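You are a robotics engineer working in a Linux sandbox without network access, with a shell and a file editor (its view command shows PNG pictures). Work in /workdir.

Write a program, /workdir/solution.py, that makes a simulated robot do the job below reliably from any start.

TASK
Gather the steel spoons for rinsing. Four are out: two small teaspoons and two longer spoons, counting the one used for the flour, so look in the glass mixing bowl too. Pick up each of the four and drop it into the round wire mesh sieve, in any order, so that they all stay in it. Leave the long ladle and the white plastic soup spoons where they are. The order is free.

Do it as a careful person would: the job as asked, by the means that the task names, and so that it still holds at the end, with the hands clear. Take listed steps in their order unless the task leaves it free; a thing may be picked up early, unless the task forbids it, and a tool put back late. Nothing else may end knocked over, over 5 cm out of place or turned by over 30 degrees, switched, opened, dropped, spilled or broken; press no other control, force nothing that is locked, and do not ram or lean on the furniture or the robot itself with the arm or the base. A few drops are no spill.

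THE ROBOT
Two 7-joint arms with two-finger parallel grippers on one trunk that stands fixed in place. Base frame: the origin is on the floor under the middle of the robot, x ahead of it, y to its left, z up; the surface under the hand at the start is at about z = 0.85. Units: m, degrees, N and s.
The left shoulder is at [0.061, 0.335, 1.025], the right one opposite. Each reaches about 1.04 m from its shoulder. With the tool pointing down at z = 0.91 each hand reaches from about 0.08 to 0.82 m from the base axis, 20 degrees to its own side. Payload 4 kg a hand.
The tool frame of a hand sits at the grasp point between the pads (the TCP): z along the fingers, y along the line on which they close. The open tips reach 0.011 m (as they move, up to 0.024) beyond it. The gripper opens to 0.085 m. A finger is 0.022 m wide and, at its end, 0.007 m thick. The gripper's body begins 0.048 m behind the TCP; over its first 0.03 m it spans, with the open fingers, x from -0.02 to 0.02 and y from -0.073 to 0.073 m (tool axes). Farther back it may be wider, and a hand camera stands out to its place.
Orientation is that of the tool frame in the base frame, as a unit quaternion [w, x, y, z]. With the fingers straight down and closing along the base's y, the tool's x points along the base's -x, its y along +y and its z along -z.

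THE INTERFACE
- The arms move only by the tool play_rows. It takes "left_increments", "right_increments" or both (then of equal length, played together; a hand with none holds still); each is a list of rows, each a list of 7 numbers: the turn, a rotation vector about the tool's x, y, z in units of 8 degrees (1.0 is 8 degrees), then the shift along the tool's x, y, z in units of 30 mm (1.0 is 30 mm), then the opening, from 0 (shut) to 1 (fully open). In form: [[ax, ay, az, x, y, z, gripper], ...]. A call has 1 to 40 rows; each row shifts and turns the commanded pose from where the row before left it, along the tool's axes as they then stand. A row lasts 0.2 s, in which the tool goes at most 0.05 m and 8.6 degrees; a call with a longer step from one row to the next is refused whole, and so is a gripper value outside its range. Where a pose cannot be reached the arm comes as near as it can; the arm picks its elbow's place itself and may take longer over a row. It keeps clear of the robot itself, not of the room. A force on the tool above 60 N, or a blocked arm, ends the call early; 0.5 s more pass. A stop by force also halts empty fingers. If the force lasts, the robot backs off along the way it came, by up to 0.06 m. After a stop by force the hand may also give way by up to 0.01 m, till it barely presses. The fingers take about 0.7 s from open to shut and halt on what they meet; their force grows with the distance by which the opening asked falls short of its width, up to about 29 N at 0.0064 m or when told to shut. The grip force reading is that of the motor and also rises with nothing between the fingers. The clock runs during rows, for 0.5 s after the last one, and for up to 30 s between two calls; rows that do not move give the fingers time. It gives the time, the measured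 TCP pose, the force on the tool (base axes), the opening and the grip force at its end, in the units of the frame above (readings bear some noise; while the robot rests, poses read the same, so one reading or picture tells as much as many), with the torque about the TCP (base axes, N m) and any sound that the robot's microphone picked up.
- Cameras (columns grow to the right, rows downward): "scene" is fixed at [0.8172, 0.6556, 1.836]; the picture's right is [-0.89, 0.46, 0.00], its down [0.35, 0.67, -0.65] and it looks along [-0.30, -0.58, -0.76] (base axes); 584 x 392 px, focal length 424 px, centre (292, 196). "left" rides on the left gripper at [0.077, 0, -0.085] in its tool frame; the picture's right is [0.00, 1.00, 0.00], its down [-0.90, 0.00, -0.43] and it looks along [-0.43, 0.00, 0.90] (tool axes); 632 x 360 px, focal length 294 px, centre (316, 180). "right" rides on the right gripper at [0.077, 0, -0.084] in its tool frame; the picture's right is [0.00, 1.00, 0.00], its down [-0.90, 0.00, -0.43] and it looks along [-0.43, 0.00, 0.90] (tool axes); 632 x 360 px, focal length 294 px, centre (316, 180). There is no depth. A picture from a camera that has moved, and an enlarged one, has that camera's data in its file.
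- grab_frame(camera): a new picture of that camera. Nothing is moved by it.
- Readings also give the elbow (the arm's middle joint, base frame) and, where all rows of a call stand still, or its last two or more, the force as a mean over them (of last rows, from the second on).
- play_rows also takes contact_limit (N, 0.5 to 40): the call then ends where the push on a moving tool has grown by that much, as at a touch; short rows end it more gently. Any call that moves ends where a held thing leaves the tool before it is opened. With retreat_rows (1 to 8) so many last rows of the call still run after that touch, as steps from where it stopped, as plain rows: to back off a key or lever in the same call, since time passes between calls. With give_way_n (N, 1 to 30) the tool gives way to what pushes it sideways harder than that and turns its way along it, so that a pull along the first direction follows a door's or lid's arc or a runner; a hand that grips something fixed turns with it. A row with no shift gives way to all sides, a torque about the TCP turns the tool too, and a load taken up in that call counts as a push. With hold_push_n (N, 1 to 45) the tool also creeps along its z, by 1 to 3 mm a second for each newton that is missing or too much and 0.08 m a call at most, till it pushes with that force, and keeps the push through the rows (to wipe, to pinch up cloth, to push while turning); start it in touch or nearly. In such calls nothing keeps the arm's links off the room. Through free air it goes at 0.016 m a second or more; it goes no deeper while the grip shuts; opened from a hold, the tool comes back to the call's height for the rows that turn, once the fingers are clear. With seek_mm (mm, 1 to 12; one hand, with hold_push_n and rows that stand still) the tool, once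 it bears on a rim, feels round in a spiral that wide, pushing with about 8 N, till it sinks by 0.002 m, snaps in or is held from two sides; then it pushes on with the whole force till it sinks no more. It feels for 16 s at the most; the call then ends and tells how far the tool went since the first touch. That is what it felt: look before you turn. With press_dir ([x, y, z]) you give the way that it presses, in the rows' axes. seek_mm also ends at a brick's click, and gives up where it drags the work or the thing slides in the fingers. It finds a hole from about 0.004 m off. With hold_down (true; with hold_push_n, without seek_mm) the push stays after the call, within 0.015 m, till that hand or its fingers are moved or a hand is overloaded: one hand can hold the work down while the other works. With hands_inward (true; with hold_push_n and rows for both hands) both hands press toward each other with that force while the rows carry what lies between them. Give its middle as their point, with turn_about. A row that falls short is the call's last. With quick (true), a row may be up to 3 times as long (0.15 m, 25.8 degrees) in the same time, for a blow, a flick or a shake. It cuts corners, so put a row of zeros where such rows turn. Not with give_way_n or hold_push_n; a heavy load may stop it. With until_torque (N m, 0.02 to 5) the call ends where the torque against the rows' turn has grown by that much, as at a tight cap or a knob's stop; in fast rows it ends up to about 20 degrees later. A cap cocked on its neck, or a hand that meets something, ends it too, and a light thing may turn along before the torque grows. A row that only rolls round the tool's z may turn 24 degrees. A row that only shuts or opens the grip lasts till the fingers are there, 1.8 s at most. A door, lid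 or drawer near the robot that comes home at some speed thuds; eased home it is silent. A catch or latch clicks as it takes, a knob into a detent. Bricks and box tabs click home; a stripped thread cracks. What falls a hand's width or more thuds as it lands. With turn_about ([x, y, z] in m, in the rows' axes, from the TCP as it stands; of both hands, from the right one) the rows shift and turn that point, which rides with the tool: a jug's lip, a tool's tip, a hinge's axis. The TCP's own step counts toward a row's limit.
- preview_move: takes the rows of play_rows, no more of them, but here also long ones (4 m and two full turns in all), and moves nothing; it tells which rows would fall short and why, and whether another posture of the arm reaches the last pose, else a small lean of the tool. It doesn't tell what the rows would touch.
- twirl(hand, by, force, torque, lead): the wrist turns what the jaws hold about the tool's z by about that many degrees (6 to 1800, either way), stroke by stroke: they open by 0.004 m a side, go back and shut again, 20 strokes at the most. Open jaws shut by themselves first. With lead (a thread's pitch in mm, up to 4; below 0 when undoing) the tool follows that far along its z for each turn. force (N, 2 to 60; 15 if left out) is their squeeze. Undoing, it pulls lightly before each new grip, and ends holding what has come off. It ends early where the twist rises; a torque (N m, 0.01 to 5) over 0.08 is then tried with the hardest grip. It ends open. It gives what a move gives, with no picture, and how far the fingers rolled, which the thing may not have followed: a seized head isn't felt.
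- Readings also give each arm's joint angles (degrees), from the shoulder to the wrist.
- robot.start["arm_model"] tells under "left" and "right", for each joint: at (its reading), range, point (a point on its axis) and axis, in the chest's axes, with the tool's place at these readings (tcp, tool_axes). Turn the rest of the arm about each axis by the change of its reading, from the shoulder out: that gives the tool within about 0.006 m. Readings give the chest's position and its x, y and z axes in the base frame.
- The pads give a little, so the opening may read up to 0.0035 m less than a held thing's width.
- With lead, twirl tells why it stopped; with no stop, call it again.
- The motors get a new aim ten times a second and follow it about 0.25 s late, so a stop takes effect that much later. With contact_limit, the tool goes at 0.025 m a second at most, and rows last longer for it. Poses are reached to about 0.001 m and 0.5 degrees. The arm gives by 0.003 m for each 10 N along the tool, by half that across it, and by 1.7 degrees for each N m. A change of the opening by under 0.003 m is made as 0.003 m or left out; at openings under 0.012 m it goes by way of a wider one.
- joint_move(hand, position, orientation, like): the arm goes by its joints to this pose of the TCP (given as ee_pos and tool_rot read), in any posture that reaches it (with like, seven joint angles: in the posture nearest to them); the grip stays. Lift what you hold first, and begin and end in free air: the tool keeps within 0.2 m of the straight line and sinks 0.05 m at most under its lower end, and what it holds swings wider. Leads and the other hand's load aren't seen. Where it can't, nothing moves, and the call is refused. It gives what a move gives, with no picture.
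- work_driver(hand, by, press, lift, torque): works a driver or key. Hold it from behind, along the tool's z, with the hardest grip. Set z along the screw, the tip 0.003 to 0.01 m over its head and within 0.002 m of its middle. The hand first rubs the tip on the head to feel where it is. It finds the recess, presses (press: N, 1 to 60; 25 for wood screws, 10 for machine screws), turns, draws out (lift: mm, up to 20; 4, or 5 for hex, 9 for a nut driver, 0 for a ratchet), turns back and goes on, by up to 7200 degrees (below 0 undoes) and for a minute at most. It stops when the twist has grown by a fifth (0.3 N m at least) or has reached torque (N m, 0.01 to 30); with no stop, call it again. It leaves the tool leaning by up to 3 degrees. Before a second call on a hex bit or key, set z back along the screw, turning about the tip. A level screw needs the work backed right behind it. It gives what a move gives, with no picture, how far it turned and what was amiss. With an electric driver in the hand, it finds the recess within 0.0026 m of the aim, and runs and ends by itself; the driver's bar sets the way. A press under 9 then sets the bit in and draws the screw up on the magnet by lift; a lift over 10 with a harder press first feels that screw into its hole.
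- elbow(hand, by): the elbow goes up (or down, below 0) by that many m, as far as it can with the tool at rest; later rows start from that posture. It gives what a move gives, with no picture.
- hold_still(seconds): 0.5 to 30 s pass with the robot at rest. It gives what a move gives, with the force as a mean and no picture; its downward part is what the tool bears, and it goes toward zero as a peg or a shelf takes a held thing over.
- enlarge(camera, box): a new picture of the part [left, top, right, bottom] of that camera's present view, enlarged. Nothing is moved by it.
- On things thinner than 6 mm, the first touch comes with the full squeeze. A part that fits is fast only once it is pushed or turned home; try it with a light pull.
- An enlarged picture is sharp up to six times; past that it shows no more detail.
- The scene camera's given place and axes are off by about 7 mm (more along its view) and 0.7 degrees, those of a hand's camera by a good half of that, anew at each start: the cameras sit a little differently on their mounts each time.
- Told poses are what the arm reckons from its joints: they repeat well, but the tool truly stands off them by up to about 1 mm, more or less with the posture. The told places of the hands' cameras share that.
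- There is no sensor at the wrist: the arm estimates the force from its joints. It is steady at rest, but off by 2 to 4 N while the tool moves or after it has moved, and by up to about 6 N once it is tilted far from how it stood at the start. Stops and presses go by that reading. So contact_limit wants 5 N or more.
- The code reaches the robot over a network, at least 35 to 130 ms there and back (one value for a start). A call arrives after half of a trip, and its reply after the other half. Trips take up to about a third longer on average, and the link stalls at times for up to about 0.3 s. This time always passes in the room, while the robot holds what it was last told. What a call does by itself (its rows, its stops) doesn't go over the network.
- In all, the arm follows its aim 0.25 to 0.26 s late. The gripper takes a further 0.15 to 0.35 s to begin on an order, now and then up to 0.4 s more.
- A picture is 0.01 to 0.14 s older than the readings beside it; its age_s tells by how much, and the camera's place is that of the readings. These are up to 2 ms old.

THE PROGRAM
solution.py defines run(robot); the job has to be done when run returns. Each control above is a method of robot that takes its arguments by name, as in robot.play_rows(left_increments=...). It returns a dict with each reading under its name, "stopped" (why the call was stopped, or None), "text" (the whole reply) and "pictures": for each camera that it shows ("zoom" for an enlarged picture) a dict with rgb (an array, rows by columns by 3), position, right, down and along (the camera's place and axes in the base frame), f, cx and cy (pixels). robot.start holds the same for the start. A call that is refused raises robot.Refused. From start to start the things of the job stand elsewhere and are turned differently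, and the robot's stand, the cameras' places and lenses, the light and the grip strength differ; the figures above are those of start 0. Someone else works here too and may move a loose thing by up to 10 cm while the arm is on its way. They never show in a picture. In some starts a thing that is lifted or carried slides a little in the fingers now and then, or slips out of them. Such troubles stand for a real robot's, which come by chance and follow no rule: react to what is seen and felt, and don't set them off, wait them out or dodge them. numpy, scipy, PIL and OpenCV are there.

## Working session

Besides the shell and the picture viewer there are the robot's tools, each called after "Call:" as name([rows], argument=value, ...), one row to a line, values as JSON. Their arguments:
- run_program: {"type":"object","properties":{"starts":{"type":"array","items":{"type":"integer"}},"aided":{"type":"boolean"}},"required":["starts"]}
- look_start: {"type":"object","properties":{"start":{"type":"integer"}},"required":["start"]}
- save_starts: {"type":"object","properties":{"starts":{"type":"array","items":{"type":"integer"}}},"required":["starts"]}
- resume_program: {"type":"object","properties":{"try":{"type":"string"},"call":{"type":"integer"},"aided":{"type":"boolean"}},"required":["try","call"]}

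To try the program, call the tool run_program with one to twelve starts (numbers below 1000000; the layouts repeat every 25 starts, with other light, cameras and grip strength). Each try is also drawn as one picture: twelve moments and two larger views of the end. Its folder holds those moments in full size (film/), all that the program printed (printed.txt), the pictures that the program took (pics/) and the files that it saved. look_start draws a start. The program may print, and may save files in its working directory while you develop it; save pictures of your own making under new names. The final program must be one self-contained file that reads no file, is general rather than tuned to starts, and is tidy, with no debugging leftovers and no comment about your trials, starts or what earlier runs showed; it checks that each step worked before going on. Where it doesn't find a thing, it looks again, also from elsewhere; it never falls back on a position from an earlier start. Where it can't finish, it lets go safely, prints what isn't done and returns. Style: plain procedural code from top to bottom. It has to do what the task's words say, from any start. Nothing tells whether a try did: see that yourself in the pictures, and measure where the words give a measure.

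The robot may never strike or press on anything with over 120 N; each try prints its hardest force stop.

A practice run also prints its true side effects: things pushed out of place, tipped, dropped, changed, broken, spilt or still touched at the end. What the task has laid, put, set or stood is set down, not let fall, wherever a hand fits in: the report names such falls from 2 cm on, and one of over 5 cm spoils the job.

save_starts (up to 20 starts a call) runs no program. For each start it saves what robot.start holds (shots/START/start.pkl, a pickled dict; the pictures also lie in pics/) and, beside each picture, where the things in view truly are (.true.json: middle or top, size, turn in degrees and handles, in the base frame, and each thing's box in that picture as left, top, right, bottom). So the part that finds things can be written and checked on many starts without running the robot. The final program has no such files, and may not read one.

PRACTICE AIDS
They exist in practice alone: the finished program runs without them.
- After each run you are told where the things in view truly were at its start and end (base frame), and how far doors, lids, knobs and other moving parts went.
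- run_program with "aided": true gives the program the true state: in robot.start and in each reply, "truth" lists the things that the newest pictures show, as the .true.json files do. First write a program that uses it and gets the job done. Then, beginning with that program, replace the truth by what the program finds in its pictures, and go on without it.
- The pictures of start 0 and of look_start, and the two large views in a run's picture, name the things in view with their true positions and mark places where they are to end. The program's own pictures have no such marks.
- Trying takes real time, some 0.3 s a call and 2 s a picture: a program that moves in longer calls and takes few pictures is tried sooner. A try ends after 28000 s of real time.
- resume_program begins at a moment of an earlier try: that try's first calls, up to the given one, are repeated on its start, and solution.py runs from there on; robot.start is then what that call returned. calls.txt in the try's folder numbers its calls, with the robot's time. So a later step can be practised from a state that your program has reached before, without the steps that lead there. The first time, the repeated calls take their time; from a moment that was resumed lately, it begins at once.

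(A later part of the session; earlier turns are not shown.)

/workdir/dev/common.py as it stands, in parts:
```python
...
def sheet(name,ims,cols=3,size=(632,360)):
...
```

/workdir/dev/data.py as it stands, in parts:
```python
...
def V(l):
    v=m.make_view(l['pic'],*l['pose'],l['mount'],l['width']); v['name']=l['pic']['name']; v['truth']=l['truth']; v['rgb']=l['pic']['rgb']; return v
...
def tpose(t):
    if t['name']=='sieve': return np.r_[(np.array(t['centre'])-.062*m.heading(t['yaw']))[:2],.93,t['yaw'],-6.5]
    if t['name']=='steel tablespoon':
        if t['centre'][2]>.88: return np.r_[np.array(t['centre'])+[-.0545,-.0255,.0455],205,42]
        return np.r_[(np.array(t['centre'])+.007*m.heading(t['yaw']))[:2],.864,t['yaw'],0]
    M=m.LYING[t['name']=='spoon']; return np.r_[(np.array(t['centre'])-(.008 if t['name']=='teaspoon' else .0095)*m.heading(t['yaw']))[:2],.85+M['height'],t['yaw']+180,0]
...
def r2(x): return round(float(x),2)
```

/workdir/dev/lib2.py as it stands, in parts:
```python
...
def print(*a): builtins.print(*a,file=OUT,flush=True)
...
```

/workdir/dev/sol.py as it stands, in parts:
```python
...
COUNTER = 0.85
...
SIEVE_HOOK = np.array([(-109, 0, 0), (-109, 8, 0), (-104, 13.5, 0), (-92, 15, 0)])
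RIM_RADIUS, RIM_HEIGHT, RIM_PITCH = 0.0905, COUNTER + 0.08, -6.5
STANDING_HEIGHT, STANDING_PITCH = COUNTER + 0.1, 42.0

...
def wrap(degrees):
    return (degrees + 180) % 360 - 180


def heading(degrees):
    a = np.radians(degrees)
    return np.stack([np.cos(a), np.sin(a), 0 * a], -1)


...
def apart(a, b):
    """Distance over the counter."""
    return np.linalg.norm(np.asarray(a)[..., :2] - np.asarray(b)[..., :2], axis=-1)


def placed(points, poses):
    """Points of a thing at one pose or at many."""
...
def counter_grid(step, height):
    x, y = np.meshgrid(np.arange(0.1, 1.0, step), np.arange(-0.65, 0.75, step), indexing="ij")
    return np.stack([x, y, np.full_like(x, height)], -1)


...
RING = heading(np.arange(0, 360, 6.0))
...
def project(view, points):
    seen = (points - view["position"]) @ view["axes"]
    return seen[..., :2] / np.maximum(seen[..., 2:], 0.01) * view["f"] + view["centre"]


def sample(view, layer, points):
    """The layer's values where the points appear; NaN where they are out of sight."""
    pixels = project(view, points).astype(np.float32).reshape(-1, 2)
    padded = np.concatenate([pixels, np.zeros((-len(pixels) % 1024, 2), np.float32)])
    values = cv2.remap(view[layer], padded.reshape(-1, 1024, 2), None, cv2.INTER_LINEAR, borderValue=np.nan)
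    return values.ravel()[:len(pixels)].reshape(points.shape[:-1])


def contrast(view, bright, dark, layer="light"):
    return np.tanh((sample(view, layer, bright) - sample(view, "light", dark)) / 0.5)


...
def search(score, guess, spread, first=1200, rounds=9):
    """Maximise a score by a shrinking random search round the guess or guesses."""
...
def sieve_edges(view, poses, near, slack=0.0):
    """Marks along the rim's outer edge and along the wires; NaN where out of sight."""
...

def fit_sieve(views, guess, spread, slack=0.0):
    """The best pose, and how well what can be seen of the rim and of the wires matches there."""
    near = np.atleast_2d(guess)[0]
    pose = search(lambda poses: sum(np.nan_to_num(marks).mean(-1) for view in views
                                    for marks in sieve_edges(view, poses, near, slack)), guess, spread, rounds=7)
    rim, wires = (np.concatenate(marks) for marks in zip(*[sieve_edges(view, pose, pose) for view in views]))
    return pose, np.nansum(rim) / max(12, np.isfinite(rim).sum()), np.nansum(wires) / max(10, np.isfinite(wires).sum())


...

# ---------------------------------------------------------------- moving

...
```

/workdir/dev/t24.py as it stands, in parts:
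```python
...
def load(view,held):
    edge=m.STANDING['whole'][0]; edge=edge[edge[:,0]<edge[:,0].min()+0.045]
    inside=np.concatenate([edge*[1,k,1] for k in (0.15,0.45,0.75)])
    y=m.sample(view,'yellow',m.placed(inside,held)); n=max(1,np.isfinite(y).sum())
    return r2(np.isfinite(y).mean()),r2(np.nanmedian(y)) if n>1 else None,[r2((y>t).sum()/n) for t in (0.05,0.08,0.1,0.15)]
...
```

```bash
cd /workdir/dev; python - <<'EOF'
s=open('sol.py').read()
a=s.index('def fit_sieve'); b=s.index('# ---------------------------------------------------------------- moving')
s=s[:a]+'''def fit_sieve(views, guess, spread, slack=0.0, first=1200):
    """The best pose, and how well what can be seen of the rim and of the wires matches there."""
    near = np.atleast_2d(guess)[0]
    pose = search(lambda poses: sum(np.nan_to_num(marks).mean(-1) for view in views
                                    for marks in sieve_edges(view, poses, near, slack)), guess, spread, first, 7)
    rim, wires = (np.concatenate(marks) for marks in zip(*[sieve_edges(view, pose, pose) for view in views]))
    return pose, np.nansum(rim) / max(12, np.isfinite(rim).sum()), np.nansum(wires) / max(10, np.isfinite(wires).sum())


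def find_sieve(views):
    """A bright ring round a grainy inside, with a wire handle; None if there is none."""
    cells = counter_grid(0.008, RIM_HEIGHT).reshape(-1, 1, 3)
    ring, marks, seen = RING[::3], 0, 0
    for view in views:
        rim = contrast(view, cells + 0.078 * ring, cells + 0.104 * ring, "peak")
        mesh = np.minimum(sample(view, "grain", cells + 0.06 * ring) / 0.04, 1)
        marks = marks + np.nan_to_num(rim).mean(1) + np.nan_to_num(mesh - 0.5).mean(1)
        seen = seen + np.isfinite(rim).mean(1)
    marks = marks / np.maximum(seen, 1)
    for _ in range(5):
        middle = cells[marks.argmax(), 0]
        marks[apart(cells[:, 0], middle) < 0.05] = -np.inf
        fits = []
        for pitch in RIM_PITCHES:
            guesses = [[*middle, yaw, pitch] for yaw in range(0, 360, 10)]
            rough = fit_sieve(views, guesses, [0.025, 0.025, 0, 5, 0], slack=0.004, first=5000)[0]
            fits.append(fit_sieve(views, rough, [0.008, 0.008, 0.004, 4, 5]))
        pose, rim, wires = max(fits, key=lambda fit: fit[1] + fit[2])
        if rim > 0.25 and wires > 0.15 and rim + wires > 0.6:
            return pose
    return None


'''+s[b:]
s=s.replace('''RIM_RADIUS, RIM_HEIGHT, RIM_PITCH = 0.0905, COUNTER + 0.08, -6.5
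''','''RIM_RADIUS, RIM_HEIGHT = 0.0905, COUNTER + 0.08
RIM_PITCHES = (-6.5, -20.0)  # standing on its bottom, or tipped onto its handle
''')
open('sol.py','w').write(s)
EOF
cat > t33.py <<'EOF'
from data import *
sets=pickle.load(open('/tmp/sets.pkl','rb'))
fs=m.fit_sieve; LOG=[]
def spy(*a,**k):
    r=fs(*a,**k)
    if not k.get('slack'): LOG.append(r)
    return r
m.fit_sieve=spy; good=[]; false=[]
for name,tag,i,ls,T in sets:
    vs=[V(l) for l in ls]; LOG.clear(); t=time.time(); P=m.find_sieve(vs); t=time.time()-t; c=tpose(T)
    false+=[(r2(r),r2(w)) for p,r,w in LOG if m.apart(p,c)>.03 or abs(wrap(p[3]-c[3]))>15]
    if P is None: print('NONE',name,tag,i,T['tilt'],[(r2(m.apart(p,c)),r2(r),r2(w)) for p,r,w in LOG][:6]); continue
    r,w=[(r,w) for p,r,w in LOG if p is P][0]; good.append((r,w,t))
    if m.apart(P,c)>.004 or abs(wrap(P[3]-c[3]))>3 or r+w<.9 or len(LOG)>2: print(name,tag,i,T['tilt'],r2(1e3*m.apart(P,c)),r2(wrap(P[3]-c[3])),r2(P[4]),r2(r),r2(w),len(LOG))
print(np.min(good,0),np.median(good,0)); print(sorted(false,key=lambda f:-sum(f))[:6])
EOF
python t33.py
```

```text
009_start20 ref 26 15 8.74 -0.81 -20.2 0.52 0.87 2
NONE 009_start20 sur 48 15 [(0.0, 0.09, 0.38), (0.01, 0.16, 0.55), (0.55, 0.41, -0.1), (0.55, 0.47, -0.12), (0.52, 0.2, -0.11), (0.52, 0.2, -0.1)]
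013_start76 sur 0 0 0.88 -0.55 -5.83 0.63 0.23 4
NONE 013_start76 sur 49 0 [(0.0, 0.62, 0.13), (0.0, 0.12, 0.16), (0.41, 0.07, -0.06), (0.41, 0.08, -0.06), (0.58, 0.22, -0.06), (0.58, 0.31, -0.05)]
013_start78 ref 28 15 9.67 0.91 -19.18 0.28 0.4 2
NONE 013_start78 ref 30 15 [(0.48, 0.45, -0.09), (0.48, 0.61, -0.1), (0.34, -0.05, -0.01), (0.33, -0.03, 0.06), (0.31, -0.08, -0.07), (0.32, -0.12, -0.04)]
013_start78 ref 38 15 9.35 0.84 -19.19 0.3 0.47 2
013_start80 ref 51 16 10.72 -0.23 -19.35 0.51 0.54 2
013_start80 ref 63 3 4.93 0.33 -5.41 0.62 0.83 2
013_start80 sur 68 3 4.12 0.76 -6.77 0.73 0.83 6
[0.28019281 0.22603183 0.88841677] [0.68473534 0.78955391 2.99205518]
[(0.7, -0.11), (0.61, -0.1), (0.48, -0.07), (0.46, -0.08), (0.49, -0.13), (0.42, -0.06)]
```

```bash
cd /workdir/dev; cat > t34.py <<'EOF'
from data import *
sets=pickle.load(open('/tmp/sets.pkl','rb')); ims=[]
for name,tag,i,ls,T in sets:
    if (name,i) in (('009_start20',48),('013_start76',49),('013_start78',30)):
        vs=[V(l) for l in ls]; c=tpose(T)
        if T['tilt']>10: c=c+np.r_[-.009*m.heading(c[3])[:2],0.003,0,-13]
        P,r,w=m.fit_sieve(vs,c,[.008,.008,.004,3,4]); print(name,P.round(3),r2(r),r2(w))
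        vs.sort(key=lambda v:-np.isfinite(m.sieve_edges(v,P,P)[0]).sum())
        for v in vs[:2]:
            r,w=m.sieve_edges(v,P,P); pts=m.placed(m.RING*(m.RIM_RADIUS),P); W=m.placed(m.WIRES,P)
            u=m.project(v,P[:3]+.04*m.heading(P[3])).astype(int); x0=int(np.clip(u[0]-130,0,372)); y0=int(np.clip(u[1]-100,0,160))
            im=cv2.resize(v['rgb'][y0:y0+200,x0:x0+260],None,fx=2,fy=2,interpolation=cv2.INTER_CUBIC)
            for Q,k in ((pts,r),(W,w)):
                for q,kk in zip(m.project(v,Q),k):
                    if np.isfinite(kk): cv2.circle(im,(int((q[0]+.5-x0)*2),int((q[1]+.5-y0)*2)),1,(0,255,0) if kk>.3 else (255,0,0),-1)
            ims.append(im)
sheet('a',ims,3,(520,400))
EOF
python t34.py
```

```text
009_start20 [  0.38   -0.118   0.933 -90.487 -20.61 ] 0.12 0.37
013_start76 [ 0.372 -0.151  0.931 95.094 -5.054] 0.58 0.18
013_start78 [  0.371  -0.144   0.933  88.717 -15.162] 0.17 0.01
```

View /workdir/out/a.png

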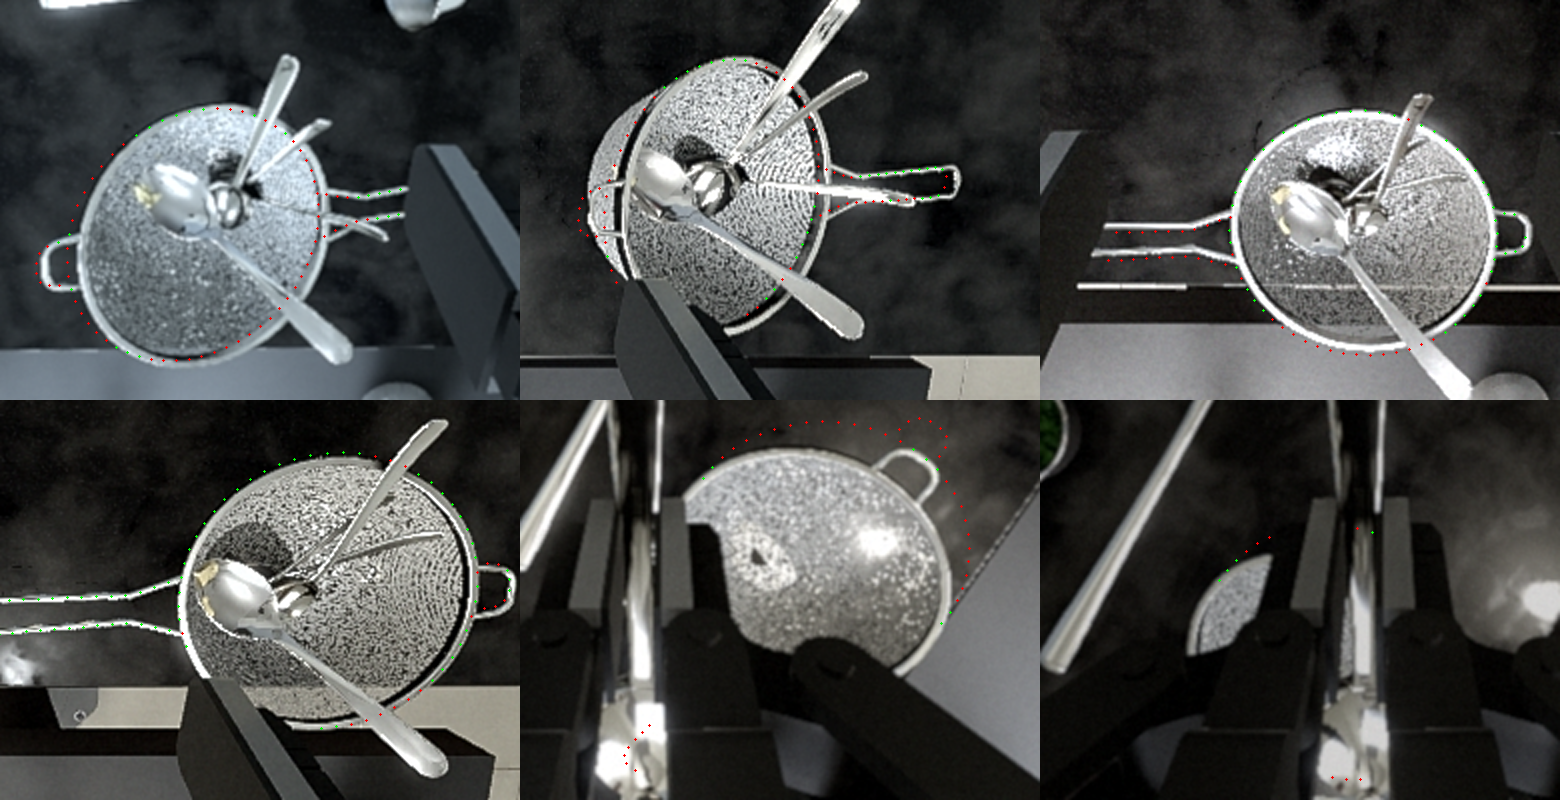

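```bash
cd /workdir && ls dev runs | head -100 && wc -l dev/sol.py && sed -n 1,330p dev/sol.py
```

```text
dev:
aided1.py
aided2.py
build.sh
common.py
data.py
debug.py
f1.py
f2.py
force.py
lib0.py
lib1.py
lib2.py
m1.py
m2.py
mk.py
moved.py
s1.py
s2.py
sol.py
sol_v1.py
t1.py
t10.py
t11.py
t12.py
t13.py
t14.py
t15.py
t16.py
t17.py
t18.py
t19.py
t2.py
t20.py
t21.py
t22.py
t23.py
t24.py
t25.py
t26.py
t27.py
t28.py
t29.py
t3.py
t30.py
t31.py
t32.py
t33.py
t34.py
t4.py
t5.py
t6.py
t7.py
t8.py
t9.py
tr.py
tv.sh
v1.py
vis.py
x1.py
x2.py

runs:
003_start0
004_start0
005_start0
006_start0
007_start1
007_start10
007_start11
007_start12
007_start15
007_start3
007_start5
007_start6
008_start1
008_start10
008_start11
008_start13
008_start14
008_start15
008_start16
008_start19
008_start23
008_start24
008_start4
008_start7
009_start2
009_start20
009_start24
010_start2
011_start24
012_start58
012_start59
012_start67
012_start68
012_start71
012_start72
012_start73
012_start74
860 dev/sol.py
"""Gather the four steel spoons into the wire sieve.

The spoons and the sieve are found by fitting their outlines to the pictures of the hand
cameras. A pose is [x, y, z, yaw, pitch] (m, degrees); the x axis of a thing runs along its
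handle and rises by the pitch.
"""
import itertools

import cv2
import numpy as np
from scipy.spatial.transform import Rotation

UP = np.array([0.0, 0.0, 1.0])
FLIP = np.diag([1.0, -1.0, -1.0])
COUNTER = 0.85
SPOON_COUNT = 4

SIDE = {"left": 1, "right": -1}
SHOULDER = {hand: np.array([0.061, 0.335 * side, 1.025]) for hand, side in SIDE.items()}
UPPER_ARM, FOREARM, HAND_LENGTH = 0.4208, 0.3143, 0.31
CAMERA_MOUNT = np.array([0.0767, 0.0, -0.0845])
FINGER_TIP = 0.024
TRAVEL_HEIGHT = COUNTER + 0.23
CARRY_HEIGHT = COUNTER + 0.155
WELL_INSIDE = 0.42

# The nearly shut gripper in tool axes: (z, half x, half y), and two boxes on it as (middle, half size).
HULL = np.array([(-0.13, 0.045, 0.045), (-0.09, 0.035, 0.066), (-0.069, 0.02, 0.068), (-0.05, 0.02, 0.06),
                 (-0.024, 0.02, 0.04), (-0.012, 0.012, 0.029), (FINGER_TIP, 0.011, 0.022)])
FITTINGS = [((0.08, 0, -0.1), (0.025, 0.022, 0.027)), ((-0.05, 0, -0.103), (0.017, 0.035, 0.025))]

# Half outlines in mm, as (length from the bowl's tip, half width, height when lying).
PLAIN_SPOON = np.array([
    (0, 0, 9), (1.2, 4.5, 9), (4, 8, 9), (10, 11.8, 9.5), (17, 14.2, 9), (25, 14.5, 9), (34, 13.3, 9),
    (39, 10.5, 10), (45, 3.4, 11), (50, 2.8, 12.5), (59, 2.7, 13), (70, 3.4, 11), (84, 4, 8),
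    (98, 4.5, 5), (112, 4.8, 2.5), (126, 5, 1.5), (134, 5, 2), (138.5, 3.3, 2), (140, 0, 2)])
FLOUR_SPOON = np.array([
    (0, 0, 27), (1.5, 5.5, 26.4), (6, 12, 24.5), (13, 17.8, 21.5), (22, 21.8, 18), (31, 22.8, 14.5), (41, 21, 10.7),
    (50, 16, 7.5), (57, 9.5, 5.5), (63, 4.8, 5), (70, 3.3, 5), (84, 3.2, 7), (102, 4.2, 9), (127, 6.5, 10),
    (157, 8.9, 7.5), (177, 9.4, 4.5), (184, 8.4, 3), (189, 4.5, 1.8), (191, 0, 1.5)])

# The sieve, from the middle of its rim: wires in mm, the rest in m and degrees.
SIEVE_HANDLE = np.array([(92, 18, 0), (120, 9.5, 0), (226, 12, 0), (233, 9, 0), (237, 0, 0)])
SIEVE_HOOK = np.array([(-109, 0, 0), (-109, 8, 0), (-104, 13.5, 0), (-92, 15, 0)])
RIM_RADIUS, RIM_HEIGHT = 0.0905, COUNTER + 0.08
RIM_PITCHES = (-6.5, -20.0)  # standing on its bottom, or tipped onto its handle
STANDING_HEIGHT, STANDING_PITCH = COUNTER + 0.1, 42.0

# Places from which the counter is surveyed, as (hand, x, y, tilt).
SURVEY = [("right", 0.60, -0.15, 35), ("right", 0.50, -0.05, 15), ("right", 0.40, -0.28, 20),
          ("left", 0.42, 0.45, 20), ("left", 0.55, 0.25, 25), ("left", 0.38, 0.15, 15)]
SURVEY_SHIFTS = [(0, 0), (0.03, -0.07), (-0.04, 0.07), (0.06, 0.04), (-0.02, -0.12), (0.02, 0.12)]


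# ---------------------------------------------------------------- geometry

def wrap(degrees):
    return (degrees + 180) % 360 - 180


def heading(degrees):
    a = np.radians(degrees)
    return np.stack([np.cos(a), np.sin(a), 0 * a], -1)


def azimuth(vector):
    return np.degrees(np.arctan2(vector[1], vector[0]))


def turn(vector):
    return Rotation.from_rotvec(vector, degrees=True).as_matrix()


def apart(a, b):
    """Distance over the counter."""
    return np.linalg.norm(np.asarray(a)[..., :2] - np.asarray(b)[..., :2], axis=-1)


def placed(points, poses):
    """Points of a thing at one pose or at many."""
    poses = np.asarray(poses, float)
    ahead, pitch = heading(poses[..., 3]), np.radians(poses[..., 4:5])
    axes = np.stack([ahead * np.cos(pitch) + UP * np.sin(pitch), heading(poses[..., 3] + 90),
                     UP * np.cos(pitch) - ahead * np.sin(pitch)], -2)
    return points @ axes + poses[..., None, :3]


def counter_grid(step, height):
    x, y = np.meshgrid(np.arange(0.1, 1.0, step), np.arange(-0.65, 0.75, step), indexing="ij")
    return np.stack([x, y, np.full_like(x, height)], -1)


def traced(half, count):
    """Evenly spaced points (m) on both sides of a half outline, and their outward normals."""
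    run = np.r_[0, np.cumsum(np.linalg.norm(np.diff(half, axis=0), axis=1))]
    line = np.stack([np.interp(np.linspace(0, run[-1], count + 1), run, c) for c in half.T], 1) / 1000
    points, normals = (line[1:] + line[:-1]) / 2, np.cross(UP, np.diff(line, axis=0))
    normals /= np.linalg.norm(normals, axis=1, keepdims=True)
    return np.r_[points, points * [1, -1, 1]], np.r_[normals, normals * [1, -1, 1]]


def spoon_model(name, half, grip, standing=False):
    """A spoon's outline about the place where it is gripped.

    Its parts are the bowl, the shaft and the end of the handle. Of a spoon that stands in the
    mixing bowl only the piece beyond the rim shows clearly: its two sides and its end.
    """
    height = np.interp(grip, half[:, 0], half[:, 2])
    half = half - [grip, 0, height]
    edge, out = whole = traced(half, 90 if standing else 40)
    along = (edge[:, 0] * 1000 + grip) / np.ptp(half[:, 0])
    if standing:
        edge, out, along = (values[along > 0.74] for values in (edge, out, along))
    parts = [edge[:, 1] > 0, edge[:, 1] < 0] if standing else [along < 0.32, along > 0.36]
    return dict(name=name, standing=standing, height=height / 1000, spine=half * [1, 0, 1] / 1000,
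                whole=whole, edge=edge, out=out, parts=parts + [along > 0.975])


LYING = [spoon_model("teaspoon", PLAIN_SPOON, 78), spoon_model("long spoon", PLAIN_SPOON * 1.35, 104),
         spoon_model("flour spoon", FLOUR_SPOON, 110)]
STANDING = spoon_model("flour spoon", FLOUR_SPOON, 168, standing=True)
RING = heading(np.arange(0, 360, 6.0))
WIRES, WIRE_SIDES = (np.concatenate(pair) for pair in zip(traced(SIEVE_HANDLE, 16), traced(SIEVE_HOOK, 4)))
SIEVE_BODY = np.concatenate([WIRES] + [RING * RIM_RADIUS * np.sqrt(1 - (depth / 0.082) ** 2) - depth * UP
                                       for depth in (0, 0.015, 0.03, 0.045, 0.06)])


# ---------------------------------------------------------------- pictures

def project(view, points):
    seen = (points - view["position"]) @ view["axes"]
    return seen[..., :2] / np.maximum(seen[..., 2:], 0.01) * view["f"] + view["centre"]


def sample(view, layer, points):
    """The layer's values where the points appear; NaN where they are out of sight."""
    pixels = project(view, points).astype(np.float32).reshape(-1, 2)
    padded = np.concatenate([pixels, np.zeros((-len(pixels) % 1024, 2), np.float32)])
    values = cv2.remap(view[layer], padded.reshape(-1, 1024, 2), None, cv2.INTER_LINEAR, borderValue=np.nan)
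    return values.ravel()[:len(pixels)].reshape(points.shape[:-1])


def contrast(view, bright, dark, layer="light"):
    return np.tanh((sample(view, layer, bright) - sample(view, "light", dark)) / 0.5)


def pixel_size(view, pose):
    return np.linalg.norm(pose[:3] - view["position"]) / view["f"]


def search(score, guess, spread, first=1200, rounds=9):
    """Maximise a score by a shrinking random search round the guess or guesses."""
    rng = np.random.default_rng(0)
    pool = np.atleast_2d(np.array(guess, float))
    for i in range(rounds):
        count, reach = (first, 1.0) if i == 0 else (250, 0.4 * 0.62 ** (i - 1))
        steps = rng.uniform(-1, 1, (count, len(spread))) * spread * reach
        trial = np.concatenate([pool, pool[rng.integers(len(pool), size=count)] + steps])
        pool = trial[np.argsort(-score(trial))[:max(4, 24 - 3 * i)]]
    return pool[0]


def plain_view(picture, position):
    return dict(position=position, f=picture["f"], centre=np.array([picture["cx"], picture["cy"]]) - 0.5,
                axes=np.stack([picture["right"], picture["down"], picture["along"]], 1),
                light=np.log(np.asarray(picture["rgb"], np.float32).mean(2) + 20))


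def camera_mount(picture, tcp, rot):
    """Where the camera truly sits on the hand, from the bright edges of the open finger pads."""
    view = plain_view(picture, tcp + rot @ CAMERA_MOUNT)
    (y0, y1), (z0, z1), e = (0.0442, 0.0495), (-0.0264, 0.0083), 0.0005
    long_edges = [((y + d, z), (y - d, z)) for z in np.linspace(z0 + 0.002, z1 - 0.002, 14)
                  for y, d in ((y0, e), (y1, -e))]
    short_edges = [((y, z + d), (y, z - d)) for y in np.linspace(y0 + 0.001, y1 - 0.001, 5)
                   for z, d in ((z0, e), (z1, -2 * e))]
    pairs = np.array([[(0.011, side * y, z) for y, z in pair] for pair in long_edges + short_edges
                      for side in (1, -1)])
    signed = np.arange(len(pairs)) < 2 * len(long_edges)

    def score(shifts):
        points = (pairs - shifts[:, None, None]) @ rot.T + tcp
        marks = np.nan_to_num(contrast(view, points[:, :, 0], points[:, :, 1]))
        return np.where(signed, marks, abs(marks)).mean(1)

    return CAMERA_MOUNT + search(score, np.zeros(3), [0.009, 0.009, 0.015], first=4000)


def make_view(picture, tcp, rot, mount, width):
    """A picture as layers of brightness, grain and yellowness, with the gripper blanked out."""
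    view = plain_view(picture, tcp + rot @ mount)
    rgb, light = np.asarray(picture["rgb"], np.float32), view["light"]
    gripper = np.zeros(light.shape, np.uint8)
    w, tip = width / 2, FINGER_TIP - 0.012 * (width / 0.085) ** 2.5
    finger = [(w, tip), (w + 0.009, tip), (w + 0.014, tip - 0.04), (w, tip - 0.04)]
    links = [(w + 0.002, tip - 0.04), (w + 0.02, tip - 0.037), (0.072, -0.04), (0.072, -0.06), (0.6 * w, -0.06)]
    for side, (depth, part) in itertools.product((1, -1), ((0.012, finger), (0.017, links))):
        corners = np.array([(x, side * y, z) for x in (-depth, depth) for y, z in part]) @ rot.T + tcp
        cv2.fillConvexPoly(gripper, cv2.convexHull(project(view, corners).round().astype(np.int32)), 1)
    yellow = np.log((rgb[..., :2].min(2) + 20) / (rgb[..., 2] + 20))
    layers = dict(light=light, peak=cv2.dilate(light, np.ones((3, 3))),
                  grain=cv2.medianBlur(cv2.blur(abs(light - cv2.GaussianBlur(light, (0, 0), 1.5)), (3, 3)), 5),
                  yellow=yellow - np.median(yellow[light > np.median(light)]))
    for name, layer in layers.items():
        view[name] = np.where(gripper, np.nan, layer).astype(np.float32)
    return view


# ---------------------------------------------------------------- finding spoons

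def spoon_edges(view, model, poses, near):
    """For each outline point, how much brighter it is inside than outside."""
    pixel, edge, out = pixel_size(view, near), model["edge"], model["out"]
    inside = np.fmax(*[sample(view, "light", placed(edge - out * depth, poses))
                       for depth in (0.5 * pixel, 0.5 * pixel + 0.0009)])
    outside = sample(view, "light", placed(edge + out * (0.0006 + 1.2 * pixel), poses))
    return np.nan_to_num(np.tanh((inside - outside) / 0.5))


def loose_edges(view, model, poses):
    """The same with some millimetres of slack, on every third point."""
    edge, out = model["edge"], model["out"]
    kept = (np.arange(len(edge)) % 3 == 0) | model["parts"][-1]
    inside = edge - out * np.clip(abs(edge[:, 1:2]), 0.003, 0.004)
    marks = np.nan_to_num(contrast(view, placed(inside[kept], poses), placed((edge + 0.006 * out)[kept], poses),
                                   "peak"))
    return likeness(marks, [part[kept] for part in model["parts"]])


def likeness(marks, parts):
    """High only where all parts of the outline match."""
    first, second, end = (marks[..., part].mean(-1) for part in parts)
    return 0.45 * marks.mean(-1) + 0.4 * np.minimum(first, second) + 0.15 * end


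def fit_spoon(views, model, guess, spread, **effort):
    """The spoon near the guess that fits the views best, with a mark of up to 1."""
    near = np.atleast_2d(guess)[0]

    def score(poses):
        return np.mean([likeness(spoon_edges(view, model, poses, near), model["parts"]) for view in views], 0)

    pose = search(score, guess, spread, **effort)
    return dict(model=model, pose=pose, mark=score(pose), views=views)


def distinct(spoons):
    """Keep the best of all the sightings that lie on the same streak."""
    kept = []
    for spoon in sorted(spoons, key=lambda s: -s["mark"]):
        if all(apart(spoon["pose"], placed(other["model"]["whole"][0], other["pose"])).min() > 0.012 for other in kept):
            kept.append(spoon)
    return kept


def spot_lying(view):
    """Try every kind of spoon, in every direction, on each thin bright streak of the counter."""
    cells = counter_grid(0.002, COUNTER + 0.011)
    light = sample(view, "peak", cells)
    thin = cv2.morphologyEx(np.nan_to_num(light, nan=9), cv2.MORPH_TOPHAT,
                            cv2.getStructuringElement(cv2.MORPH_ELLIPSE, (13, 13)))
    thin = cv2.GaussianBlur(thin * np.isfinite(light), (0, 0), 1.2)
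    crest = (thin > 0.3) & (thin > cv2.dilate(thin, np.ones((3, 3))) - 0.06)
    seeds = cells[crest & (np.indices(thin.shape).sum(0) % 2 == 0)]
    if not len(seeds):
        return []
    found = []
    for model in LYING:
        poses = np.array([[x, y, COUNTER + model["height"], yaw, 0] for x, y, _ in seeds for yaw in range(0, 360, 6)])
        marks = np.concatenate([loose_edges(view, model, part) for part in np.array_split(poses, len(poses) // 5000 + 1)])
        for _ in range(8):
            if marks.max() < 0.35:
                break
            guess = poses[marks.argmax()]
            marks[apart(poses, guess) < 0.025] = 0
            found.append(fit_spoon([view], model, guess, [0.006, 0.006, 0, 5, 0], first=400, rounds=5))
    return found


def find_mixing_bowl(views):
    """The middle of the pale yellow batter; None if there is none."""
    cells, covers = counter_grid(0.004, COUNTER + 0.02), []
    for view in views:
        yellow, light = sample(view, "yellow", cells), sample(view, "light", cells)
        batter = (yellow > 0.1) & (yellow < 0.6) & (light > 4.5)
        covers.append(cv2.GaussianBlur(batter.astype(np.float32), (0, 0), 7))
    cover = np.max(covers, 0)
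    return cells.reshape(-1, 3)[cover.argmax()] if cover.max() > 0.55 else None


def spot_standing(views, bowl):
    """The best match for a handle that rises out of the mixing bowl in any direction."""
    poses = np.array([[*(bowl + reach * heading(way))[:2], STANDING_HEIGHT, way + skew, STANDING_PITCH]
                      for way in np.arange(0, 360, 1.5) for reach in np.arange(0.085, 0.135, 0.004)
                      for skew in range(-30, 31, 10)])
    marks, found = sum(loose_edges(view, STANDING, poses) for view in views), []
    for _ in range(3):
        guess = poses[marks.argmax()]
        marks[apart(poses, guess) < 0.02] = -np.inf
        found.append(fit_spoon(views, STANDING, guess, [0.008, 0.008, 0.01, 8, 4]))
    return max(found, key=lambda spoon: spoon["mark"])


def things_near(views, spoon):
    """Points a little above the counter round a spoon that look bright from every side."""
    model, pose, span = spoon["model"], spoon["pose"], np.arange(-0.07, 0.071, 0.004)
    points = np.stack(np.meshgrid(span, span, np.arange(0.014, 0.04, 0.006)), -1).reshape(-1, 3) + [*pose[:2], COUNTER]
    own = placed(np.concatenate([model["whole"][0], model["spine"]]), pose)
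    points = points[apart(points[:, None], own).min(1) > 0.012]
    light = np.array([sample(view, "peak", points) - np.nanpercentile(view["light"], 35) for view in views])
    return points[~(light < 0.5).any(0) & (np.isfinite(light).sum(0) >= 3)]


def from_hand(job, hand, view):
    """The view in the tool's upright axes."""
    return dict(view, position=FLIP @ job["mount"][hand], axes=FLIP @ measured(job, hand)[1].T @ view["axes"])


def flour_load(view, model, held):
    """The share of the held spoon's bowl that is covered with flour."""
    rim = model["whole"][0][model["whole"][0][:, 0] < model["spine"][0, 0] + 0.045]
    yellow = sample(view, "yellow", placed(np.concatenate([rim * [1, k, 1] for k in (0.15, 0.45, 0.75)]), held))
    return (yellow > 0.08).sum() / max(1, np.isfinite(yellow).sum())


def fit_in_hand(view, model, held):
    """The held spoon's pose in the tool's upright axes: as it was, unless the view shows it has slid."""
    edge, out = model["whole"]
    free = placed(edge, held)[:, 0] > 0.014
    edge, out = edge[free], out[free]
```

```bash
cd /workdir && sed -n 330,620p dev/sol.py
```

```text
    edge, out = edge[free], out[free]

    def score(poses):
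        rim, inside, outside = (placed(edge + offset * out, poses) for offset in (-0.0002, -0.0008, 0.0007))
        bright = np.fmax(contrast(view, rim, outside), contrast(view, inside, outside))
        batter = np.tanh((sample(view, "yellow", outside) - sample(view, "yellow", inside)) / 0.15)
        marks = np.maximum(bright, batter)
        return np.nansum(marks, -1) / np.maximum(np.isfinite(marks).sum(-1), 0.7 * len(edge))

    same = search(score, held, [0.002, 0.0015, 0.002, 2, 2], first=600, rounds=6)
    slid = search(score, same, [0.01, 0.001, 0.006, 2, 40], first=4000)
    return slid if score(slid) > max(0.35, 1.45 * score(same)) else held


# ---------------------------------------------------------------- finding the sieve

def sieve_edges(view, poses, near, slack=0.0):
    """Marks along the rim's outer edge and along the wires; NaN where out of sight."""
    gap = max(0.001, 1.2 * pixel_size(view, near)) + slack
    layer = "peak" if slack else "light"
    inside, outside, beyond = (placed(RING * (RIM_RADIUS + offset), poses) for offset in (-gap, gap, gap + 0.004))
    rim = contrast(view, inside, outside, layer)
    if not slack:
        rim = np.minimum(rim, -contrast(view, beyond, inside, "peak"))
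    wires = [contrast(view, placed(WIRES, poses), placed(WIRES + side * (gap + 0.002) * WIRE_SIDES, poses), layer)
             for side in (1, -1)]
    return rim, np.minimum(*wires)


def fit_sieve(views, guess, spread, slack=0.0, first=1200):
    """The best pose, and how well what can be seen of the rim and of the wires matches there."""
    near = np.atleast_2d(guess)[0]
    pose = search(lambda poses: sum(np.nan_to_num(marks).mean(-1) for view in views
                                    for marks in sieve_edges(view, poses, near, slack)), guess, spread, first, 7)
    rim, wires = (np.concatenate(marks) for marks in zip(*[sieve_edges(view, pose, pose) for view in views]))
    return pose, np.nansum(rim) / max(12, np.isfinite(rim).sum()), np.nansum(wires) / max(10, np.isfinite(wires).sum())


def find_sieve(views):
    """A bright ring round a grainy inside, with a wire handle; None if there is none."""
    cells = counter_grid(0.008, RIM_HEIGHT).reshape(-1, 1, 3)
    ring, marks, seen = RING[::3], 0, 0
    for view in views:
        rim = contrast(view, cells + 0.078 * ring, cells + 0.104 * ring, "peak")
        mesh = np.minimum(sample(view, "grain", cells + 0.06 * ring) / 0.04, 1)
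        marks = marks + np.nan_to_num(rim).mean(1) + np.nan_to_num(mesh - 0.5).mean(1)
        seen = seen + np.isfinite(rim).mean(1)
    marks = marks / np.maximum(seen, 1)
    for _ in range(5):
        middle = cells[marks.argmax(), 0]
        marks[apart(cells[:, 0], middle) < 0.05] = -np.inf
        fits = []
        for pitch in RIM_PITCHES:
            guesses = [[*middle, yaw, pitch] for yaw in range(0, 360, 10)]
            rough = fit_sieve(views, guesses, [0.025, 0.025, 0, 5, 0], slack=0.004, first=5000)[0]
            fits.append(fit_sieve(views, rough, [0.008, 0.008, 0.004, 4, 5]))
        pose, rim, wires = max(fits, key=lambda fit: fit[1] + fit[2])
        if rim > 0.25 and wires > 0.15 and rim + wires > 0.6:
            return pose
    return None


# ---------------------------------------------------------------- moving

def measured(job, hand):
    w, x, y, z = job["reading"][hand + "_tool_rot"]
    return np.array(job["reading"][hand + "_ee_pos"]), Rotation.from_quat([x, y, z, w]).as_matrix()


def finger_gap(job, hand):
    return job["reading"][hand + "_gripper_width"]


def holding(job, hand):
    return job["opening"][hand] == 0 and finger_gap(job, hand) > 0.001


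def tool(yaw, tilt=0, roll=0):
    """Fingers down with the camera toward yaw; a tilt points them toward the camera's side."""
    return turn(yaw * UP) @ turn([0, -tilt, 0]) @ turn([roll, 0, 0]) @ FLIP


def yaw_and_lean(rot):
    axis = np.cross(-UP, rot[:, 2])
    lean = axis / max(np.linalg.norm(axis), 1e-9) * np.degrees(np.arccos(np.clip(-rot[2, 2], -1, 1)))
    return azimuth((turn(-lean) @ rot)[:, 0]), lean


def wrist(hand, position, rot):
    """The wrist's place as seen from the shoulder."""
    return position - HAND_LENGTH * rot[:, 2] - SHOULDER[hand]


def within_reach(hand, position, rot):
    """Lean the tool just so far that the wrist is neither too near the shoulder nor too far from it."""
    axis = np.cross(rot[:, 2], position - SHOULDER[hand])
    for _ in range(120):
        span = np.linalg.norm(wrist(hand, position, rot))
        if 0.262 <= span <= 0.712:
            break
        rot = turn(axis / np.linalg.norm(axis) * (0.5 if span > 0.5 else -0.5)) @ rot
    return rot


def posture(hand, position, rot):
    """Joint angles near those that reach the pose with the elbow straight up."""
    arm = wrist(hand, position, rot)
    span, way = np.linalg.norm(arm), azimuth(arm)
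    shoulder, elbow = np.degrees(np.arccos(np.clip(
        [(UPPER_ARM ** 2 + span ** 2 - FOREARM ** 2) / (2 * UPPER_ARM * span),
         (span ** 2 - UPPER_ARM ** 2 - FOREARM ** 2) / (2 * UPPER_ARM * FOREARM)], -1, 1)))
    lift = np.degrees(np.arccos(arm[2] / span)) - shoulder
    bend = 180 - lift - elbow - np.degrees(np.arcsin(rot[:, 2] @ heading(way)))
    twist = np.clip(-SIDE[hand] * wrap(yaw_and_lean(rot)[0] - way), -174, 174)
    return [float(angle) for angle in (-SIDE[hand] * way, lift, 0, elbow, 0, bend, twist)]


def rows_to(job, hand, position, rot):
    """A straight way to the pose, turning in the sense that keeps the last joint in its range."""
    start, start_rot = job["aim"][hand]
    (yaw, lean), (end_yaw, end_lean) = yaw_and_lean(start_rot), yaw_and_lean(rot)
    swing = wrap(azimuth(wrist(hand, position, rot)) - azimuth(wrist(hand, start, start_rot)))
    spin = wrap(end_yaw - yaw)
    if abs(spin) > 20 and abs(job["reading"][hand + "_joint angles"][6] - SIDE[hand] * (spin - swing)) > 190:
        spin -= 360 * np.sign(spin)
    count = int(max(1, np.ceil(np.linalg.norm(position - start) / 0.04),
                    np.ceil((abs(spin) + np.linalg.norm(end_lean - lean)) / 8)))
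    rows, now = [], start_rot
    for share in np.arange(1, count + 1) / count:
        then = turn(lean + (end_lean - lean) * share) @ tool(yaw + spin * share)
        twist = Rotation.from_matrix(now.T @ then).as_rotvec(degrees=True) / 8
        shift = now.T @ (position - start) / count / 0.03
        rows.append([*twist.tolist(), *shift.tolist(), job["opening"][hand]])
        now = then
    return rows


def arrived(job, hand, position, rot):
    here, here_rot = measured(job, hand)
    there = (not job["reading"]["stopped"] and np.linalg.norm(here - position) < 0.005
             and Rotation.from_matrix(here_rot.T @ rot).magnitude() < np.radians(2.5))
    job["aim"][hand] = (position, rot) if there else (here, here_rot)
    return there


def move(job, hand, position, rot, **limits):
    """Go straight to a pose, if all of the way is in reach. True if the tool got there."""
    rot = within_reach(hand, position, rot)
    rows = rows_to(job, hand, position, rot)
    for first in range(0, len(rows), 40):
        part = {hand + "_increments": rows[first:first + 40]}
        try:
            if "short" in job["robot"].preview_move(**part)["text"]:
                return False if first == 0 else arrived(job, hand, position, rot)
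            job["reading"] = job["robot"].play_rows(**part, **limits)
        except job["robot"].Refused:
            break
        if job["reading"]["stopped"]:
            break
    return arrived(job, hand, position, rot)


def set_fingers(job, hand, opening):
    if opening != job["opening"][hand]:
        job["opening"][hand] = opening
        job["reading"] = job["robot"].play_rows(**{hand + "_increments": [[0, 0, 0, 0, 0, 0, opening]]})


def rise(job, hand, height=TRAVEL_HEIGHT):
    position, rot = job["aim"][hand]
    return position[2] > height - 0.005 or move(job, hand, np.array([*position[:2], height]), rot)


def travel(job, hand, position, rot):
    """Go up and then by the joints to a pose well above the counter. True if the tool got there."""
    if not (rise(job, hand) or rise(job, hand)):
        return False
    rot = within_reach(hand, position, rot)
    x, y, z, w = Rotation.from_matrix(rot).as_quat().tolist()
    try:
        job["reading"] = job["robot"].joint_move(hand=hand, position=position.tolist(), orientation=[w, x, y, z],
                                                 like=posture(hand, position, rot))
    except job["robot"].Refused:
        return move(job, hand, position, rot)
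    return arrived(job, hand, position, rot)


def park(job, hand):
    place = np.array([0.25, 0.75 * SIDE[hand], 1.15])
    if apart(job["aim"][hand][0], place) > 0.02:
        travel(job, hand, place, tool(60 * SIDE[hand]))


def look(job, hand):
    picture = job["robot"].grab_frame(camera=hand)["pictures"][hand]
    return make_view(picture, *measured(job, hand), job["mount"][hand], finger_gap(job, hand))


def look_from(job, hand, position, rot):
    """Get the other arm out of the way, go to the pose and take a picture."""
    park(job, "left" if hand == "right" else "right")
    travel(job, hand, position, rot)
    if not holding(job, hand):
        set_fingers(job, hand, 1.0)
    return look(job, hand)


def clearance(position, rot, points):
    """How near the gripper at this pose comes to the points."""
    seen = (points - position) @ rot
    x, y, z = seen.T
    gaps = np.max([abs(x) - np.interp(z, HULL[:, 0], HULL[:, 1]), abs(y) - np.interp(z, HULL[:, 0], HULL[:, 2]),
                   z - FINGER_TIP], 0)
    return np.min([gaps] + [(abs(seen - middle) - half).max(1) for middle, half in FITTINGS], initial=1.0)


def hand_for(place):
    return "left" if place[1] > -0.06 else "right"


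# ---------------------------------------------------------------- looking round

def survey(job, shift):
    return [look_from(job, hand, np.array([x + shift[0], y + shift[1], COUNTER + 0.35]), tool(0, tilt))
            for hand, x, y, tilt in SURVEY]


def outside_sieve(job, spoons, least):
    """The good sightings, but none in the sieve or past the mixing bowl, where the wall and the stove are."""
    return distinct([s for s in spoons if s["mark"] > least and apart(s["pose"], job["sieve"]) > 0.07
                     and s["pose"][0] < job["bowl"][0] - 0.1 and s["pose"][1] > job["bowl"][1] - 0.3])


def look_over(job, pose, attempt):
    """Look closely at where a spoon was seen; the lying spoon nearest to that place, or None."""
    offset = 0.02 * heading(pose[3]) + 0.04 * heading(pose[3] + 90) * (-1) ** attempt
    view = look_from(job, hand_for(pose), np.array([*(pose[:3] + offset)[:2], TRAVEL_HEIGHT]), tool(pose[3], 10))
    found = [s for s in outside_sieve(job, spot_lying(view), 0.65) if apart(s["pose"], pose) < 0.13]
    return min(found, key=lambda s: apart(s["pose"], pose) - 0.3 * s["mark"], default=None)


def look_in_bowl(job, bowl, attempt):
    """Look at the mixing bowl from two sides; the spoon that stands in it, or None."""
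    hand = hand_for(bowl)
    way = azimuth(bowl - SHOULDER[hand])
    views = []
    for side in (1, -1):
        place = bowl - (0.16 + 0.02 * attempt) * heading(way) + 0.08 * side * heading(way + 90)
        views.append(look_from(job, hand, np.array([*place[:2], COUNTER + 0.29]), tool(way, 32)))
    nearer = find_mixing_bowl(views)
    job["bowl"] = bowl if nearer is None else nearer
    spoon = spot_standing(views, job["bowl"])
    return spoon if spoon["mark"] > 0.5 else None


def follow_sieve(job, view):
    """Correct the sieve's pose from a close view; False if it is no longer about there."""
    pose, rim, _ = fit_sieve([view], job["sieve"], [0.008, 0.008, 0, 3, 0])
    if rim > 0.36:
        job["sieve"] = pose
    return rim > 0.36


def refind_sieve(job, hand):
    """Look for the sieve from high above where it last stood, and then from beside that."""
    way, views = azimuth(job["sieve"][:3] - SHOULDER[hand]), []
    for shift in ((0.02, 0), (0.04, 0.1), (0.04, -0.1), (0.12, 0)):
        views.append(look_from(job, hand, np.array([*(job["sieve"][:2] + shift), COUNTER + 0.35]), tool(way, 10)))
        pose = find_sieve(views) if len(views) > 1 else None
        if pose is not None:
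            job["sieve"] = pose
            return True
    return False


# ---------------------------------------------------------------- picking up

def handle_point(spoon, shift):
    spine = spoon["model"]["spine"]
    return placed(np.array([[shift, 0, np.interp(shift, spine[:, 0], spine[:, 2])]]), spoon["pose"])[0]


def grip_pose(hand, spoon, shift, tilt, roll):
    """The tool's pose with the finger tips just past the handle, but clear of the counter."""
    model, pose, point = spoon["model"], spoon["pose"], handle_point(spoon, shift)
    rot = within_reach(hand, point + 0.014 * UP, tool(pose[3] + 180 * model["standing"], tilt, roll))
    lowest = point[2] + 0.01 * rot[2, 2] - 0.011 * abs(rot[2, 0]) - 0.018 * abs(rot[2, 1])
    short = max(0.0, COUNTER + 0.0015 - lowest) / -rot[2, 2]
    return point - (FINGER_TIP - 0.01 + short) * rot[:, 2], rot
```

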